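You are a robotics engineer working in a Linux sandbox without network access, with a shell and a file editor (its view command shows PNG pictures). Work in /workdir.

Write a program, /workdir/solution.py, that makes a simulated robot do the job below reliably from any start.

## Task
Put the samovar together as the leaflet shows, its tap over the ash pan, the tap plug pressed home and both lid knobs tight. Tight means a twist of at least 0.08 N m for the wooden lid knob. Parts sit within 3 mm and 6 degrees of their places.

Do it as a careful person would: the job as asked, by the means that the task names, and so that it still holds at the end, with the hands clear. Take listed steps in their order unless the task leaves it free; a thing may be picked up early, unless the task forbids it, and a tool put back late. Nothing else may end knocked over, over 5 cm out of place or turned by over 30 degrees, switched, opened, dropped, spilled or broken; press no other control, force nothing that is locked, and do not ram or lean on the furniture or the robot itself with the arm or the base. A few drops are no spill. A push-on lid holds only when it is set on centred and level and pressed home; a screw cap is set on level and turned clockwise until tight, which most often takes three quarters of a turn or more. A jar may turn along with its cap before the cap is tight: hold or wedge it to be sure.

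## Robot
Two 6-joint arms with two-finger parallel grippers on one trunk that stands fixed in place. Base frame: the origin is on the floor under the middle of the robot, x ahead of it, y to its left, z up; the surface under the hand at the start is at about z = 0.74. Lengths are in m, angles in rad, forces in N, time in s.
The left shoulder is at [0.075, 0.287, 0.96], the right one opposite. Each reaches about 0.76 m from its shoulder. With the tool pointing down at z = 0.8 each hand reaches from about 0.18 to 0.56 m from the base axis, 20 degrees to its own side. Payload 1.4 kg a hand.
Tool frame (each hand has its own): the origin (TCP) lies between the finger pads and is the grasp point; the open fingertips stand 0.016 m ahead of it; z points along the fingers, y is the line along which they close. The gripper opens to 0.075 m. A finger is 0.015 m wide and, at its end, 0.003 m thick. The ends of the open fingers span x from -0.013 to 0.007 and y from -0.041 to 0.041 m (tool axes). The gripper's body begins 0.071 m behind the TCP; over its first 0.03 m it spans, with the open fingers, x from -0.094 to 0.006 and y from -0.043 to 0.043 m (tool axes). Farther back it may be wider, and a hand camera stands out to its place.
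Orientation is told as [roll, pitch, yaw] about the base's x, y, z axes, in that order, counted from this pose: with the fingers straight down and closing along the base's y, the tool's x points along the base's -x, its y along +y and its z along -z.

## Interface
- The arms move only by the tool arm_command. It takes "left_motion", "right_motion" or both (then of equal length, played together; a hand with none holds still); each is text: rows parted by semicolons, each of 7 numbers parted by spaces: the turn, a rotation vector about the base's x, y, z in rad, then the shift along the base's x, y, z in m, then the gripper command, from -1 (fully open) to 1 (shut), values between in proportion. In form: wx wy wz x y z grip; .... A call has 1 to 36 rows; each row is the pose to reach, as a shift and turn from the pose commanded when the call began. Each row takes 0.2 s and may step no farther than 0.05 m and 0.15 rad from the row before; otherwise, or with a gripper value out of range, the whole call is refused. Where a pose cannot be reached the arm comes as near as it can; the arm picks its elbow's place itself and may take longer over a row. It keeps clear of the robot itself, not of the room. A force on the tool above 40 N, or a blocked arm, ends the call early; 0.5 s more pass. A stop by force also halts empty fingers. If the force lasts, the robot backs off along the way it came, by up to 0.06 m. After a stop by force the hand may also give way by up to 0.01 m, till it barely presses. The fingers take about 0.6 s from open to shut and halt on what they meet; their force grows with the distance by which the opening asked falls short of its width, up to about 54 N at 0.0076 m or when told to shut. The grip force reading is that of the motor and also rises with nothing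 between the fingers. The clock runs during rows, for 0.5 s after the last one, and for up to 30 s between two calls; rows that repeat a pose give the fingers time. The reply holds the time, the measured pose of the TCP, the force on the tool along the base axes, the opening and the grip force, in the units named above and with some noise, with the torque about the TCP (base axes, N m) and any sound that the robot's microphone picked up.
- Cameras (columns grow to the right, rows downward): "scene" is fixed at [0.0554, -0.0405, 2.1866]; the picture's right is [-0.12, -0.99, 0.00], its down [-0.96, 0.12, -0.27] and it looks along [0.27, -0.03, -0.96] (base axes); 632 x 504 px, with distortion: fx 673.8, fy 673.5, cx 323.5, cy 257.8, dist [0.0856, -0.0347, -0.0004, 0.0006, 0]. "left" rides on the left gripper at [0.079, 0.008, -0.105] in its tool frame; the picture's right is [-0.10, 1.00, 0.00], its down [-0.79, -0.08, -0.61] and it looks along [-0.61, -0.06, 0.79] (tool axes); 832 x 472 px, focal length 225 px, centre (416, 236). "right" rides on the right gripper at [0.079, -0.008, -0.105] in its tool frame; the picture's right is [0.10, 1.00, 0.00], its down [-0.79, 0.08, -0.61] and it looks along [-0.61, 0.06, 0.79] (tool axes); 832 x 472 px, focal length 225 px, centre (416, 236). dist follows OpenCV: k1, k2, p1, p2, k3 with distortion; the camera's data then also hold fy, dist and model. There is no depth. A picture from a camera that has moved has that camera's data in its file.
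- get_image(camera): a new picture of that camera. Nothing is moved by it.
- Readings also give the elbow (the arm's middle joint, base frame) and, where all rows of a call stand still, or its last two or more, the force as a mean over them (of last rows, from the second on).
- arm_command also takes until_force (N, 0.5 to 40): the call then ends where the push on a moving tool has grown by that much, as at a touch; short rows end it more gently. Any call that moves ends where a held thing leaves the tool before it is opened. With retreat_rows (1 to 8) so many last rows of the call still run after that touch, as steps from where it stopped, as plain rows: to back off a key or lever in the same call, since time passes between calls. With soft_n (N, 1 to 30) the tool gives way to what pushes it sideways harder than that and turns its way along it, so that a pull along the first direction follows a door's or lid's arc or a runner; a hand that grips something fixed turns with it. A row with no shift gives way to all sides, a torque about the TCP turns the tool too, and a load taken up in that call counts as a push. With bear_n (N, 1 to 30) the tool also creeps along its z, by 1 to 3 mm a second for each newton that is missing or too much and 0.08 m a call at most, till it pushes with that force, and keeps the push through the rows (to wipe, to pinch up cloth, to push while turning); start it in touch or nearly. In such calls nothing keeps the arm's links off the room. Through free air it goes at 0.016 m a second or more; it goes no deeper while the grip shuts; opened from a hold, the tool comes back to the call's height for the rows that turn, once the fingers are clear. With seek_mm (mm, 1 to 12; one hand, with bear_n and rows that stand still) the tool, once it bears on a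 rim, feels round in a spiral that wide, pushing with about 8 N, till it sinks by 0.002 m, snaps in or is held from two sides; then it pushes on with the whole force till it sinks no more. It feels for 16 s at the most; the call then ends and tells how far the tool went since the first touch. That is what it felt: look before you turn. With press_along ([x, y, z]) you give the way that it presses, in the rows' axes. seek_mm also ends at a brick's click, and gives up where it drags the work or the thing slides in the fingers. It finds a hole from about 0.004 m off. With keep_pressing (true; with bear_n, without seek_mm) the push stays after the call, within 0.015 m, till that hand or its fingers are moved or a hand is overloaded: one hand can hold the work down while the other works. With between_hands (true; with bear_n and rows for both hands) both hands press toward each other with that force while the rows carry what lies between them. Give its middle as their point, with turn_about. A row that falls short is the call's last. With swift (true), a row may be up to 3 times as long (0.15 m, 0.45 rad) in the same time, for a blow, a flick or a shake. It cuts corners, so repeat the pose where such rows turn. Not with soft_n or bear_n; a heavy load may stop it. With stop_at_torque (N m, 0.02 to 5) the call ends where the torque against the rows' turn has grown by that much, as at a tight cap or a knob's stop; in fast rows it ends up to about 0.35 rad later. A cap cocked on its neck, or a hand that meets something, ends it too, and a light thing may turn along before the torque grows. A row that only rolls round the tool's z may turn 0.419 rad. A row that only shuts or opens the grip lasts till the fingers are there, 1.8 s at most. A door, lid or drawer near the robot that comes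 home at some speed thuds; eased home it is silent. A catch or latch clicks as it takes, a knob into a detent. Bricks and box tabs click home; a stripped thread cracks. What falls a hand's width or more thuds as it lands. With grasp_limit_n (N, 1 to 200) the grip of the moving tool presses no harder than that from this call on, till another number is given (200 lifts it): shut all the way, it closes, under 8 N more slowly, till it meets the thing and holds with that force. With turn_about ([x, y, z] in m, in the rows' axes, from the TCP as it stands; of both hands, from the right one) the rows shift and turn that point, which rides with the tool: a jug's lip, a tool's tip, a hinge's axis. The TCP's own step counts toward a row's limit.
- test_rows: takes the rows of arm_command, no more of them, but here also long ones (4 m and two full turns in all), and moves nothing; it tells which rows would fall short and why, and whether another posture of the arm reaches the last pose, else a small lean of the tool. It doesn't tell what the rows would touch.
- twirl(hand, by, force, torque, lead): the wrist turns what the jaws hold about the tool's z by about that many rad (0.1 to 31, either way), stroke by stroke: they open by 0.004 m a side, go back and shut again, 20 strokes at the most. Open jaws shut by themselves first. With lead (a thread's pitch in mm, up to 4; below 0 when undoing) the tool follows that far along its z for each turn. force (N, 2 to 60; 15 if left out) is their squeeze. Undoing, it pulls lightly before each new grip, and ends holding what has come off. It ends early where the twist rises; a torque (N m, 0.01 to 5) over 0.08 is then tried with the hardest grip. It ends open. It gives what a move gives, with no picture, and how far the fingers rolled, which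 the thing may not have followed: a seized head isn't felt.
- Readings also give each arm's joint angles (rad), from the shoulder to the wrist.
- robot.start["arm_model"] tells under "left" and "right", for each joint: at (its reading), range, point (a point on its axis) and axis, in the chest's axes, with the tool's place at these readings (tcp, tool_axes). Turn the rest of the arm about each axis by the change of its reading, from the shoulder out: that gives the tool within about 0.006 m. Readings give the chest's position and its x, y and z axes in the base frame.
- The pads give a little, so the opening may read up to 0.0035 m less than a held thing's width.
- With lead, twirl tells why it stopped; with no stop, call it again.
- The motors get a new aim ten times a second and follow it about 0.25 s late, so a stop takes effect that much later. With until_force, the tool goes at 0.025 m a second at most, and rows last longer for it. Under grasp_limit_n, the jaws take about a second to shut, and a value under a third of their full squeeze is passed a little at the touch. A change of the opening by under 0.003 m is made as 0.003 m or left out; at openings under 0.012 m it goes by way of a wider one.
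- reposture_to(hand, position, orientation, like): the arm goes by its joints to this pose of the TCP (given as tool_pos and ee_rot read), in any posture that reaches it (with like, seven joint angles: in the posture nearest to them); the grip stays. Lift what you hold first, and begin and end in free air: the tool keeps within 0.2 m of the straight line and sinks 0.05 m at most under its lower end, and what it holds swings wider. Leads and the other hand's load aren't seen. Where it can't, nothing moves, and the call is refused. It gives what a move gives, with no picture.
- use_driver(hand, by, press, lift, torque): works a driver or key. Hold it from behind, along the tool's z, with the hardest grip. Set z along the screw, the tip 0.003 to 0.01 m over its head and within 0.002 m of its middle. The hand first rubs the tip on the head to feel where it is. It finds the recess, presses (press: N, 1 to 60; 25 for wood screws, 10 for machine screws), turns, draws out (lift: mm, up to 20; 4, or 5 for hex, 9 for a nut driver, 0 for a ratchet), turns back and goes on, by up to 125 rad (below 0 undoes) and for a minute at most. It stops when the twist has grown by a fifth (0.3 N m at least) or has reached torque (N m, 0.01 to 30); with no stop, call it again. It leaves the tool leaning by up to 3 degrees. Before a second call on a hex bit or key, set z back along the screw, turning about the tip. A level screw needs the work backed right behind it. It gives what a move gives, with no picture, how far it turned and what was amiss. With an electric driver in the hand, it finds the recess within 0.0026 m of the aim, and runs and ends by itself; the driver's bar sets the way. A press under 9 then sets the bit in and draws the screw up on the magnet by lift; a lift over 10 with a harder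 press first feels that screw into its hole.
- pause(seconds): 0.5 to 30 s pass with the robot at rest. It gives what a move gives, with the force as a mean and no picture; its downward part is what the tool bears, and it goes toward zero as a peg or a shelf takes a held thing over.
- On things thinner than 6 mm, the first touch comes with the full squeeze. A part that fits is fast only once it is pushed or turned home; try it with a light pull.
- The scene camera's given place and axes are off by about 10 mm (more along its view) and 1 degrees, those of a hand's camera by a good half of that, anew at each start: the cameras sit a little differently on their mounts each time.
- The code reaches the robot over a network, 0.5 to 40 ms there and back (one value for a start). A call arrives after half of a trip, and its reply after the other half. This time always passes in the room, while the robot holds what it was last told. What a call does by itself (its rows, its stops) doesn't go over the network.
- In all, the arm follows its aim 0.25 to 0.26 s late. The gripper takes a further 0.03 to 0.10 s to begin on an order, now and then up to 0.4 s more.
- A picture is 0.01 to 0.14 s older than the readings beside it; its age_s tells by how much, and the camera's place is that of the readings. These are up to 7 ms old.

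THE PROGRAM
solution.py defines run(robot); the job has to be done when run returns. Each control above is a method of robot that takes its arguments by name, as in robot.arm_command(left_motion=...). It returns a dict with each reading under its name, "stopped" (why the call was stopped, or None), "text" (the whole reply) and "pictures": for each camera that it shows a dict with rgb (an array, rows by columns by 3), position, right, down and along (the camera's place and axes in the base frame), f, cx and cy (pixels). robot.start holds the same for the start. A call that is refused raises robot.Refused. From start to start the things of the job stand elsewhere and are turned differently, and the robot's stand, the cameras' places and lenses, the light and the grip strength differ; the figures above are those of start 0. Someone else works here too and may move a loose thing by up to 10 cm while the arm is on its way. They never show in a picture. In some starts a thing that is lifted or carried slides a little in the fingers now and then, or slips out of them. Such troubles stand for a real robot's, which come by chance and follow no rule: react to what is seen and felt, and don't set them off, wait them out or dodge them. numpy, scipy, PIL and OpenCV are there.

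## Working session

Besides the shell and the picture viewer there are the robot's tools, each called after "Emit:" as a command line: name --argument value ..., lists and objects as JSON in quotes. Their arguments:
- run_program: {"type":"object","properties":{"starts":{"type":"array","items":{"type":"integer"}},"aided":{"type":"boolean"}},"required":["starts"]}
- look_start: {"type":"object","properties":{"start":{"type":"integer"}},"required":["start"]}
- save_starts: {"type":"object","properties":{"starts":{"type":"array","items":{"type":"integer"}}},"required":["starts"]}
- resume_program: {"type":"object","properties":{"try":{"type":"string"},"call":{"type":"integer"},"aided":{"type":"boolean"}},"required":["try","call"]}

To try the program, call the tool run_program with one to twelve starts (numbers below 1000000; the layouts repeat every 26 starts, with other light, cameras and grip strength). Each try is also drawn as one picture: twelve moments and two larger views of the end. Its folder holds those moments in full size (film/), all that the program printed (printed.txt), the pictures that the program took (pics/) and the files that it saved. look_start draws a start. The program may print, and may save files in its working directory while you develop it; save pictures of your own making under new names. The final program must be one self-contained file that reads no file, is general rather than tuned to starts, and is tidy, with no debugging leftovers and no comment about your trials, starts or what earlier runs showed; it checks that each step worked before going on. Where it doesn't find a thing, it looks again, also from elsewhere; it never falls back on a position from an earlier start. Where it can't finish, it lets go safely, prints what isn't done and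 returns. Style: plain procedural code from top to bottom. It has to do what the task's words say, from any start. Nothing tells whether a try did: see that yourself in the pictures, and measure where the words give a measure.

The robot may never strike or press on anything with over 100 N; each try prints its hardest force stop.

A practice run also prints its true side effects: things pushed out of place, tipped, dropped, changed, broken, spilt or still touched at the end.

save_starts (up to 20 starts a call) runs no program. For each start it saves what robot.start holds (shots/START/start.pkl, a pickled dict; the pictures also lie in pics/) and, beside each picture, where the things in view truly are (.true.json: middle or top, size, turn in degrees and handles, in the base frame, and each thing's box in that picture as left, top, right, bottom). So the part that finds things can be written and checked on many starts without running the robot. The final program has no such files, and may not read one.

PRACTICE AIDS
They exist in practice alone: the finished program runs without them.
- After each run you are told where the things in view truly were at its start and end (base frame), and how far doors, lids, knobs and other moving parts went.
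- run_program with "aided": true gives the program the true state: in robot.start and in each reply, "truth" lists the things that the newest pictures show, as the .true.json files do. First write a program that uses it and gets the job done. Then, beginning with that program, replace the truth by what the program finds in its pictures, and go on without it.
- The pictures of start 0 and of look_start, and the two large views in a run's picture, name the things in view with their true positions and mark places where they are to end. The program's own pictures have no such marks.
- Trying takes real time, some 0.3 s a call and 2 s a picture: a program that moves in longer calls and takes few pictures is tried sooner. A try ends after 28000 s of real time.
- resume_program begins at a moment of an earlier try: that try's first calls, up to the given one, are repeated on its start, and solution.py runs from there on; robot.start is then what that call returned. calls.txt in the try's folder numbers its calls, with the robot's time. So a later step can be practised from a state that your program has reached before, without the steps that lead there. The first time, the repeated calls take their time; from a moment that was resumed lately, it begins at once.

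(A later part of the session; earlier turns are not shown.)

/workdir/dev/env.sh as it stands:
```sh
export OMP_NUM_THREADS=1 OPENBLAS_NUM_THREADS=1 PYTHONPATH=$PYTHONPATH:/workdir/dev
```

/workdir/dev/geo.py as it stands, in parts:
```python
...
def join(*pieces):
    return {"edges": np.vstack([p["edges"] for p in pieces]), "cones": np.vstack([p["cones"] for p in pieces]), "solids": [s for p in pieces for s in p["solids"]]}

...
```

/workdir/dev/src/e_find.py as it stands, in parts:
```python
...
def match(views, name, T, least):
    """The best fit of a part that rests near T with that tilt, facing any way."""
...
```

View /tmp/a.png

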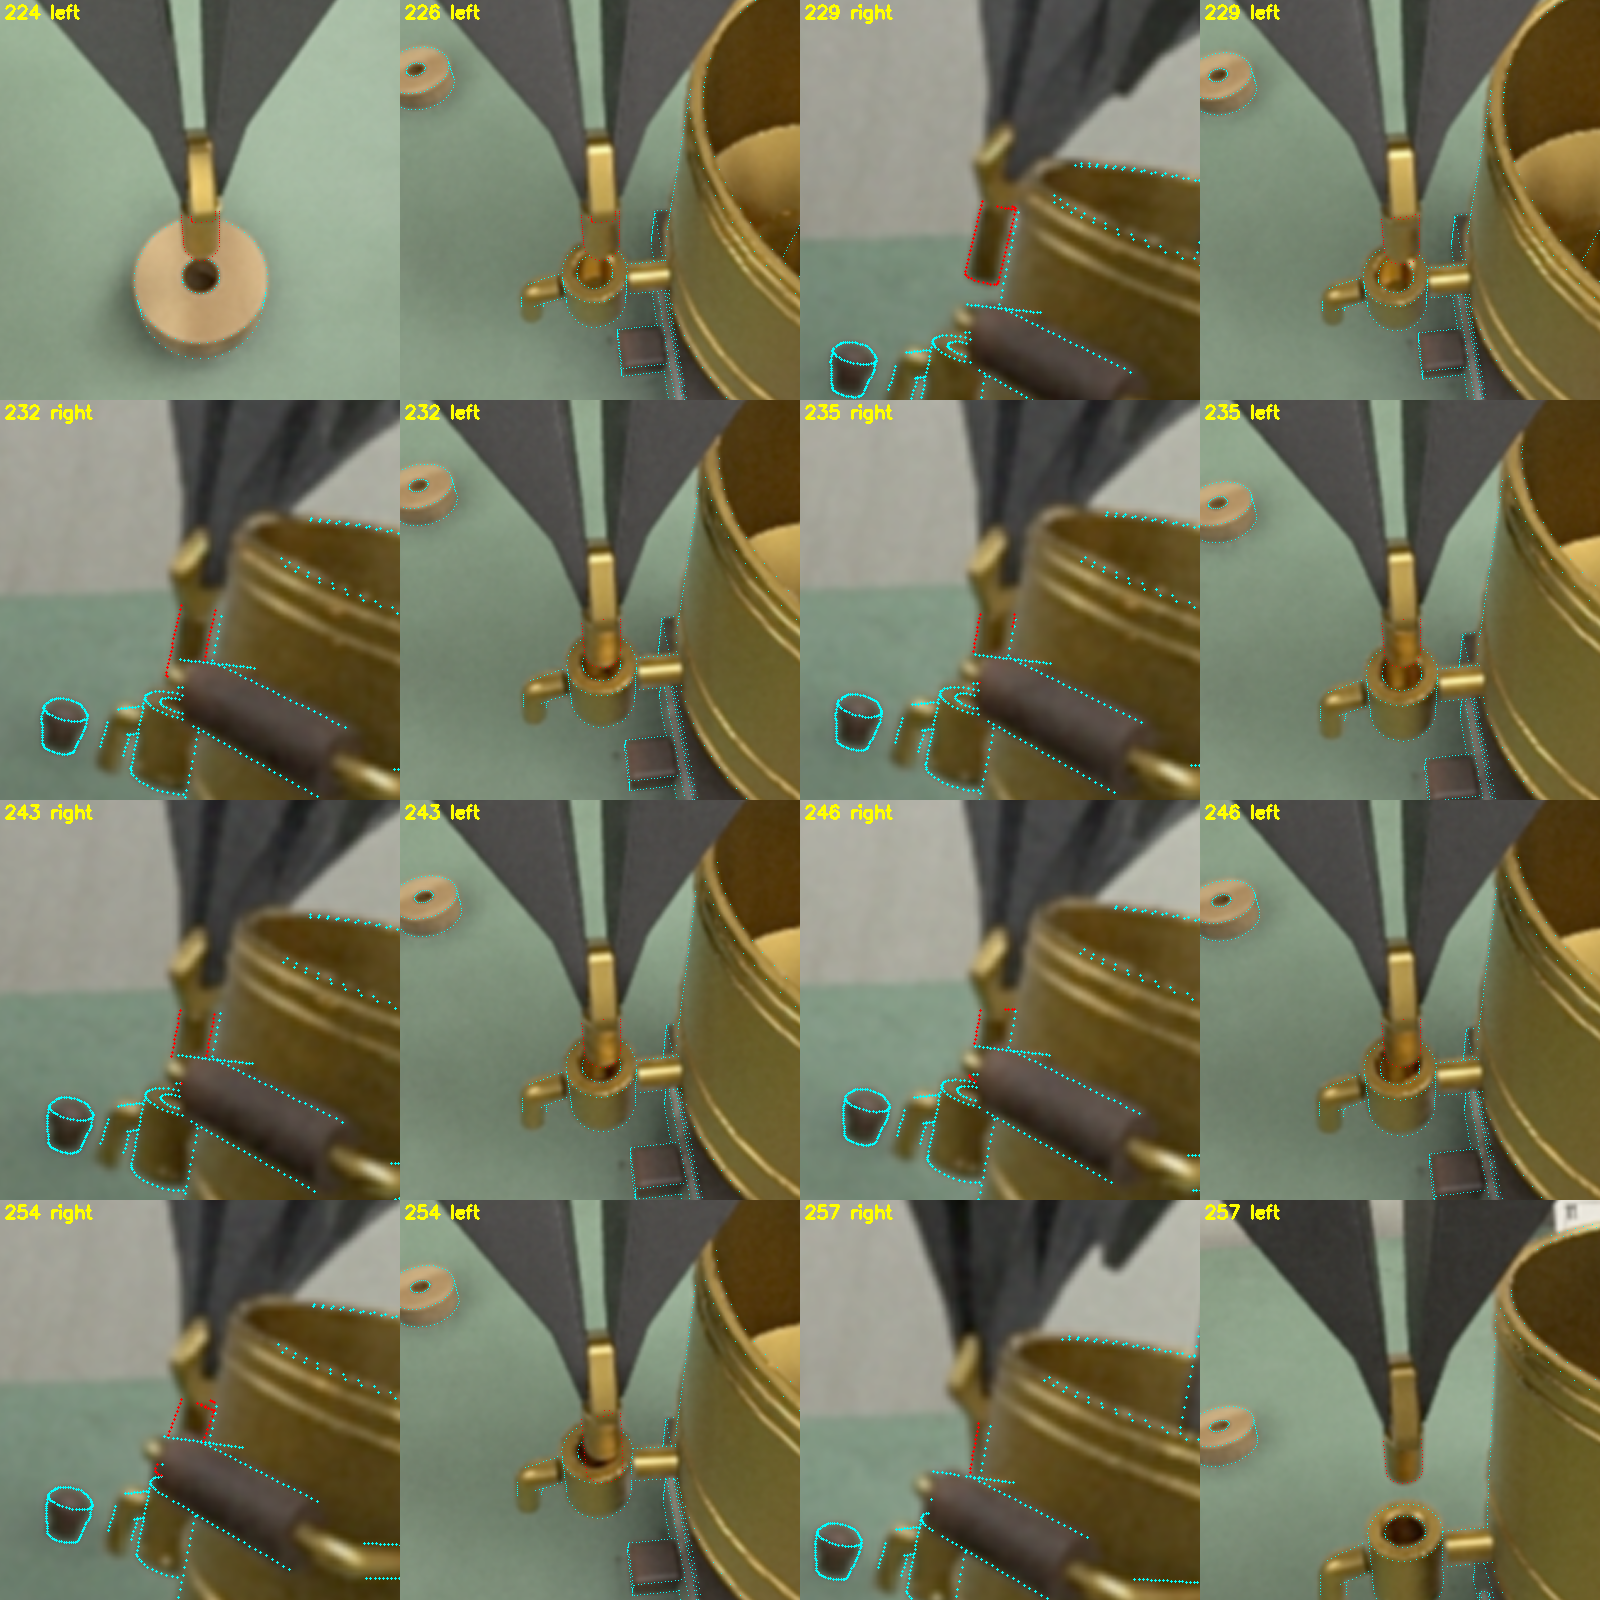

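```bash
cd /workdir/dev; . env.sh; cat > st.py <<'E'
import glob,re,sys,numpy as np
pat=sys.argv[1];names=sys.argv[2:]
for d in sorted(glob.glob('/workdir/runs/*')):
    run=d.split('/')[-1].replace('_start','_')
    if not re.match(pat,run): continue
    L=open(d+'/notes.txt').read().split('\n')
    for name in names:
        hold=None;van=None;out=[];n=0
        for i,l in enumerate(L):
            if ' hold '+name in l: hold=re.findall(r'\[(.*?)\]',l)
            if ' vantage ' in l: van=l.split()[4:6]
            if ' entered ' in l and any(' versus '+name in x for x in L[i-3:i]):
                v=[x for x in L[i-3:i] if ' versus '+name in x][0];b=[np.array(x.split(),float) for x in re.findall(r'\[(.*?)\]',v)];n+=1
                if n==1: out=[l.split()[0],van,'hold',hold,'tilt',re.search(r'tilt (\d+)',v)[1],'mine-true',(b[1]-b[0]).round(1)]
        if out: print(run,name,n,*out)
E
python st.py '029|030|032|035' plug | tr -d "',"
```

```text
029_11 plug 1 262 [0.32 21.47] hold [0.7 0.2 -0.2 0.1 0.1 -0.0] tilt 1 mine-true [-0.3  0.2  0.9]
029_12 plug 2 238 [0.34 19.96] hold [0.5 0.1 -0.2 0.1 -0.4 0.0] tilt 1 mine-true [-6.1  0.4  0. ]
029_18 plug 1 267 [0.30 21.60] hold [-0.4 0.2 -0.5 0.0 0.2 0.4] tilt 0 mine-true [-0.2  0.1 -0.4]
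029_19 plug 1 370 [0.33 21.23] hold [0.7 0.2 -0.7 -0.0 0.2 0.1] tilt 2 mine-true [-1.   0.2  0.3]
029_2 plug 1 290 [0.31 11.96] hold [0.6 -0.1 2.1 0.3 2.1 0.0] tilt 4 mine-true [-2.4  0.1  2.3]
029_25 plug 1 280 [0.35 19.07] hold [-0.9 -0.0 -0.3 -0.1 -0.1 0.0] tilt 1 mine-true [-1.9  0.3  0.6]
029_3 plug 1 268 [0.31 23.08] hold [-0.8 -0.2 -10.4 -0.0 1.7 0.2] tilt 2 mine-true [-1.8  0.9  2.7]
029_4 plug 1 325 [0.35 15.08] hold [-0.8 -0.1 -0.5 0.0 -0.4 0.1] tilt 0 mine-true [ 0.2 -0.1  0.2]
029_5 plug 1 247 [0.34 19.65] hold [-0.3 0.1 0.6 -0.0 0.0 -0.0] tilt 1 mine-true [-0.4 -0.5  0.9]
029_9 plug 1 276 [0.32 20.04] hold [-0.6 0.1 -0.0 -0.1 -0.0 0.0] tilt 2 mine-true [-0.6 -0.1  2.2]
030_0 plug 1 286 [0.34 15.11] hold [0.9 0.4 -0.5 0.3 -0.1 -0.1] tilt 1 mine-true [-1.1 -0.7  0. ]
030_15 plug 1 289 [0.35 19.56] hold [0.4 0.0 -7.2 0.1 -0.9 0.2] tilt 2 mine-true [-0.6 -0.3  3.5]
030_16 plug 1 248 [0.36 12.21] hold [1.1 -0.0 0.8 -0.1 0.2 -0.0] tilt 1 mine-true [-1.2  0.   1.5]
030_17 plug 1 242 [0.32 20.60] hold [-0.3 0.0 0.7 -0.1 0.0 0.0] tilt 1 mine-true [-0.9 -0.2  1.3]
030_20 plug 1 280 [0.34 19.88] hold [-0.6 -0.1 0.3 -0.0 -0.0 0.1] tilt 1 mine-true [-0.1 -0.1  0.8]
030_21 plug 1 245 [0.34 20.05] hold [-0.3 0.3 -0.4 0.3 0.3 0.1] tilt 1 mine-true [-0.4 -0.2  0.8]
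030_23 plug 1 258 [0.29 26.43] hold [1.4 0.5 0.4 0.4 -0.1 0.1] tilt 1 mine-true [-0.3 -0.4  1. ]
030_24 plug 1 274 [0.32 19.79] hold [1.0 -0.0 11.1 0.1 -0.9 0.1] tilt 3 mine-true [-1.3 -0.1 10.8]
030_36 plug 1 245 [0.35 18.55] hold [-0.8 0.1 2.1 -0.0 2.8 0.0] tilt 4 mine-true [-1.9 -0.4  2.9]
030_6 plug 1 311 [0.29 25.73] hold [-0.9 0.1 -0.2 0.0 -0.0 0.1] tilt 1 mine-true [-0.3  0.5  0.5]
030_7 plug 1 259 [0.28 26.37] hold [0.1 0.1 0.0 -0.0 0.2 0.1] tilt 1 mine-true [-1.3 -0.3  1.3]
032_27 plug 1 262 [0.29 25.17] hold [-1.0 -0.0 0.5 -0.1 -0.4 0.1] tilt 1 mine-true [-0.5  1.1  0.8]
032_28 plug 1 267 [0.32 16.97] hold [-0.1 -0.1 -0.4 -0.2 0.1 -0.4] tilt 1 mine-true [-1.1  0.7 -1. ]
032_29 plug 1 250 [0.32 25.75] hold [0.4 -0.1 0.2 0.0 0.0 0.1] tilt 1 mine-true [-0.8 -0.1  1. ]
032_30 plug 1 312 [0.34 9.28] hold [1.2 0.2 0.2 0.3 -0.2 -0.0] tilt 1 mine-true [ 0.  -0.4 -0.3]
032_31 plug 1 264 [0.34 8.41] hold [-0.1 -0.1 0.2 -0.0 0.1 0.0] tilt 1 mine-true [-2.1  0.2  1.2]
032_34 plug 1 278 [0.36 18.11] hold [-0.4 -0.1 0.1 -0.0 0.3 0.0] tilt 1 mine-true [-1.4  0.5 -0.3]
032_35 plug 1 281 [0.33 18.83] hold [1.0 -0.1 0.7 0.1 -0.3 -0.0] tilt 1 mine-true [-1.2  0.2  0.3]
032_37 plug 1 270 [0.34 15.62] hold [0.4 0.1 -1.1 0.1 -0.3 0.0] tilt 1 mine-true [0.4 1.3 0. ]
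032_38 plug 1 255 [0.31 23.04] hold [1.8 0.1 4.1 -0.4 -0.0 0.0] tilt 2 mine-true [-0.8  0.3  1.7]
032_39 plug 1 239 [0.38 14.49] hold [-0.9 0.0 -0.6 0.0 0.4 0.0] tilt 0 mine-true [-0.9 -0.2 -0.4]
032_48 plug 1 239 [0.32 28.42] hold [-0.3 0.2 -1.0 0.1 0.9 0.0] tilt 2 mine-true [-0.2  0.1  0.8]
035_26 plug 1 300 [0.33 16.48] hold [1.1 -0.2 0.7 0.9 1.3 -0.3] tilt 3 mine-true [-2.8  0.2  1.8]
035_32 plug 1 265 [0.30 25.69] hold [-0.3 -0.4 0.4 -0.2 -0.1 0.0] tilt 1 mine-true [ 0.1 -0.3  1.5]
035_33 plug 1 283 [0.33 18.15] hold [-0.2 -0.2 -0.1 -0.2 -0.3 0.1] tilt 2 mine-true [-0.6  0.4  0.8]
035_40 plug 1 220 [0.36 15.57] hold [-0.5 -0.1 -0.6 -0.0 0.2 0.0] tilt 1 mine-true [-1.2  0.2  0.5]
035_41 plug 9 236 [0.35 18.94] hold [2.2 -0.1 4.6 0.1 -5.9 0.0] tilt 7 mine-true [-0.7  0.7  5.4]
035_42 plug 1 265 [0.37 11.43] hold [-0.6 0.0 -0.2 0.0 0.4 -0.0] tilt 1 mine-true [-1.7  0.2  0.3]
035_43 plug 1 239 [0.30 19.00] hold [1.0 -0.0 -0.1 0.0 -0.0 0.0] tilt 0 mine-true [-0.5 -0.3  1.3]
035_44 plug 1 243 [0.38 14.51] hold [-0.9 0.5 -2.9 0.4 11.3 0.0] tilt 10 mine-true [ 2.8  0.1 -0.8]
035_45 plug 1 279 [0.35 18.27] hold [-0.9 -0.2 1.3 -0.1 0.6 0.0] tilt 1 mine-true [-0.4 -0.6  0.7]
035_46 plug 1 233 [0.34 18.77] hold [0.5 0.1 -0.3 0.1 0.1 0.1] tilt 1 mine-true [-0.4 -0.2  0.9]
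035_47 plug 1 271 [0.30 25.01] hold [0.1 -0.2 0.1 -0.1 -0.4 0.1] tilt 2 mine-true [-1.1  0.   0.3]
035_51 plug 1 258 [0.35 19.35] hold [0.4 -0.1 -0.9 -0.0 -0.1 0.0] tilt 1 mine-true [-0.7  0.2  0.6]
```

```bash
cd /workdir/dev; . env.sh; python st.py '029|030|032|035' pan grate boiler lid "knob 1" "knob 2" crown teapot strainer cap | tr -d "'," > /tmp/st.txt; python - <<'E'
import re,numpy as np
rows=[]
for l in open('/tmp/st.txt'):
    b=re.findall(r'\[(.*?)\]',l);h=np.array(b[-2].split(),float);e=np.array(b[-1].split(),float);t=int(re.search(r'tilt (\d+)',l)[1]);w=l.split(' [')[0].split();n=int(w[-2])
    if n>1 or np.hypot(*h[3:5])>2.5 or t>3 or abs(h[2])>2.5 or np.abs(e).max()>2.8: rows.append((w[1],'%s %s n%d @%s d%s z%+.1f pitch %.0f tilt %d err %s'%(w[0],' '.join(w[1:-2]),n,w[-1],b[0].split()[0],h[2],np.hypot(*h[3:5]),t,e)))
for r in sorted(rows): print(r[1])
E
wc -l /tmp/st.txt
```

```text
029_19 boiler n2 @309 d0.27 z+0.3 pitch 1 tilt 2 err [-2.5  2.3  6.5]
029_25 boiler n1 @247 d0.29 z-1.5 pitch 1 tilt 1 err [-1.3  0.8  2.9]
029_3 boiler n1 @231 d0.27 z-2.7 pitch 0 tilt 1 err [-0.8  0.5  0.8]
029_9 boiler n1 @234 d0.26 z-0.2 pitch 0 tilt 1 err [-2.5  1.6  5. ]
030_15 boiler n1 @257 d0.27 z-2.6 pitch 0 tilt 1 err [-1.3  1.2  3.5]
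030_17 boiler n2 @196 d0.25 z-0.5 pitch 1 tilt 1 err [0.  1.1 3.9]
030_21 boiler n1 @211 d0.26 z-0.0 pitch 0 tilt 1 err [-1.3  1.8  3.2]
030_23 boiler n1 @219 d0.26 z+0.7 pitch 0 tilt 1 err [-1.9  2.2  3.6]
032_27 boiler n1 @228 d0.25 z-4.1 pitch 1 tilt 1 err [-0.9  1.3  3. ]
032_31 boiler n1 @231 d0.26 z+1.2 pitch 1 tilt 2 err [-2.8  2.6  4.5]
032_35 boiler n1 @249 d0.24 z+4.8 pitch 1 tilt 0 err [-0.7  1.5  2.1]
032_48 boiler n1 @206 d0.28 z-0.7 pitch 1 tilt 1 err [-2.5  2.1  4.8]
035_26 boiler n1 @264 d0.25 z+3.2 pitch 0 tilt 1 err [-1.3  0.4  1.8]
035_33 boiler n1 @241 d0.26 z-3.0 pitch 0 tilt 1 err [-2.   0.3  2.5]
035_40 boiler n1 @187 d0.28 z-3.2 pitch 8 tilt 1 err [-0.6  1.1  2.3]
035_41 boiler n1 @204 d0.26 z-4.9 pitch 2 tilt 1 err [-0.7  1.7  2.8]
035_44 boiler n1 @196 d0.24 z+0.4 pitch 2 tilt 1 err [-1.8  2.3  3.1]
035_45 boiler n1 @241 d0.26 z-0.1 pitch 1 tilt 2 err [-2.3  1.9  6.3]
035_46 boiler n1 @194 d0.27 z+0.2 pitch 0 tilt 1 err [-1.5  0.7  4.6]
035_47 boiler n1 @238 d0.23 z+0.4 pitch 0 tilt 1 err [-2.8  1.7  3.9]
035_51 boiler n1 @220 d0.29 z-3.5 pitch 1 tilt 0 err [-1.3  1.2  2.1]
035_43 crown n1 @806 d0.22 z-4.5 pitch 0 tilt 1 err [0.3 0.  1.3]
029_11 knob 1 n1 @358 d0.25 z+1.7 pitch 0 tilt 1 err [-111.     2.8    0.6]
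029_11 knob 2 n1 @476 d0.27 z+1.0 pitch 0 tilt 2 err [111.6   0.5   1.4]
029_19 knob 1 n1 @457 d0.30 z+0.5 pitch 0 tilt 1 err [-110.7    1.5    1.2]
029_19 knob 2 n2 @582 d0.25 z+2.7 pitch 0 tilt 1 err [112.1  -2.1   1.3]
029_4 knob 1 n1 @414 d0.28 z+0.6 pitch 0 tilt 1 err [-1.126e+02  1.000e-01  8.000e-01]
029_4 knob 2 n1 @561 d0.29 z-0.1 pitch 0 tilt 2 err [110.5   1.   -0.7]
029_5 knob 1 n1 @382 d0.26 z+2.4 pitch 0 tilt 1 err [-111.6    1.     0.5]
029_5 knob 2 n1 @501 d0.24 z+2.5 pitch 0 tilt 1 err [110.4   0.6   0.4]
030_15 knob 1 n3 @374 d0.27 z+0.7 pitch 0 tilt 1 err [-1.121e+02  2.200e+00 -1.000e-01]
030_15 knob 2 n1 @541 d0.27 z+1.9 pitch 0 tilt 1 err [111.5   0.6   2. ]
030_16 knob 1 n1 @362 d0.25 z+3.0 pitch 0 tilt 0 err [-0.4  0.3  0.2]
030_20 knob 1 n1 @371 d0.26 z-1.6 pitch 1 tilt 1 err [-112.6    0.9    0. ]
030_20 knob 2 n1 @496 d0.26 z+0.7 pitch 0 tilt 2 err [110.1   0.6   0.9]
030_21 knob 1 n2 @334 d0.27 z+1.0 pitch 0 tilt 1 err [-110.7    0.8   -0.3]
030_21 knob 2 n1 @499 d0.28 z+0.0 pitch 0 tilt 1 err [110.5   1.4   1. ]
030_36 knob 1 n1 @343 d0.25 z+0.3 pitch 0 tilt 1 err [-113.8   -0.     1. ]
030_36 knob 2 n1 @489 d0.25 z+1.2 pitch 0 tilt 1 err [110.7  -0.3   1. ]
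032_30 knob 1 n1 @406 d0.27 z+1.3 pitch 1 tilt 1 err [-1.122e+02 -1.300e+00  1.000e-01]
032_30 knob 2 n1 @843 d0.25 z+1.5 pitch 1 tilt 0 err [112.7  -1.6   0.2]
032_31 knob 1 n1 @424 d0.25 z+0.2 pitch 0 tilt 1 err [-116.7    1.4    0.3]
032_31 knob 2 n1 @591 d0.26 z+1.2 pitch 0 tilt 1 err [111.2  -0.8   1. ]
032_37 knob 1 n1 @375 d0.25 z+1.8 pitch 0 tilt 0 err [-1.122e+02 -9.000e-01 -1.000e-01]
032_37 knob 2 n1 @690 d0.26 z+0.9 pitch 1 tilt 1 err [110.    1.5   1.5]
032_48 knob 1 n1 @336 d0.26 z+0.7 pitch 0 tilt 1 err [-112.1    1.5    1. ]
032_48 knob 2 n1 @476 d0.30 z+1.0 pitch 0 tilt 1 err [111.7   1.5   0.5]
035_40 knob 1 n2 @327 d0.24 z+0.9 pitch 0 tilt 1 err [-112.8   -1.2   -0.4]
035_40 knob 2 n1 @580 d0.28 z+0.4 pitch 0 tilt 1 err [112.2   1.7   0.5]
035_42 knob 1 n2 @393 d0.28 z+0.8 pitch 1 tilt 1 err [-1.1  0.1  1.1]
035_45 knob 1 n1 @374 d0.29 z-0.1 pitch 0 tilt 1 err [-112.4    0.9    0.5]
035_45 knob 2 n1 @528 d0.28 z+5.3 pitch 1 tilt 3 err [112.4  -1.1   1.8]
035_46 knob 1 n1 @326 d0.26 z+1.1 pitch 0 tilt 1 err [-112.1    2.5    0. ]
035_46 knob 2 n1 @450 d0.26 z-0.3 pitch 0 tilt 1 err [111.7   0.5   1.1]
035_47 knob 1 n1 @374 d0.24 z-0.3 pitch 0 tilt 1 err [-112.5    0.9    0.5]
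035_47 knob 2 n1 @516 d0.27 z+0.5 pitch 0 tilt 2 err [110.7   0.7   0.7]
029_19 lid n1 @425 d0.25 z-5.3 pitch 3 tilt 1 err [-0.4 -0.4  1.8]
032_48 lid n1 @303 d0.22 z-8.8 pitch 1 tilt 1 err [-0.8 -0.7  1.8]
035_42 lid n1 @322 d0.29 z+0.4 pitch 1 tilt 1 err [0.2 0.1 3.4]
035_44 lid n1 @295 d0.28 z-6.8 pitch 2 tilt 2 err [ 0.2 -0.1  3.6]
035_47 lid n1 @335 d0.26 z-3.7 pitch 1 tilt 1 err [-0.6  0.2  1.6]
029_18 pan n1 @122 d0.35 z-3.8 pitch 4 tilt 0 err [ 1.2 -1.3 -0.5]
030_0 pan n1 @166 d0.33 z-2.6 pitch 1 tilt 0 err [-0.4 -2.1  0. ]
030_20 pan n1 @134 d0.29 z-2.3 pitch 3 tilt 1 err [-0.5 -1.2  0.1]
032_27 pan n1 @122 d0.28 z-4.7 pitch 4 tilt 1 err [ 0.9 -1.1  1.4]
032_31 pan n1 @138 d0.28 z-5.3 pitch 3 tilt 1 err [ 0.4  0.  -0.8]
029_25 strainer n1 @709 d0.22 z+2.0 pitch 7 tilt 7 err [ 2.  -1.6  6.1]
030_21 strainer n1 @708 d0.22 z+2.7 pitch 3 tilt 2 err [-0.7  0.8  2.6]
030_24 strainer n1 @771 d0.21 z+0.7 pitch 3 tilt 2 err [1.1 2.1 0.7]
035_45 strainer n5 @727 d0.22 z+3.7 pitch 13 tilt 13 err [5.6 7.8 9.2]
029_3 teapot n1 @661 d0.22 z-6.2 pitch 1 tilt 1 err [-0.5 -0.5  0.9]
029_4 teapot n1 @745 d0.23 z-3.7 pitch 2 tilt 1 err [-0.7  1.7  0.8]
032_48 teapot n1 @653 d0.23 z-6.6 pitch 1 tilt 1 err [-1.3  0.3  0.8]
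035_33 teapot n1 @689 d0.24 z-6.1 pitch 1 tilt 0 err [-1.2  1.4  1.5]
035_47 teapot n1 @699 d0.22 z-1.3 pitch 3 tilt 1 err [-0.9 -0.6  0.8]
421 /tmp/st.txt
```

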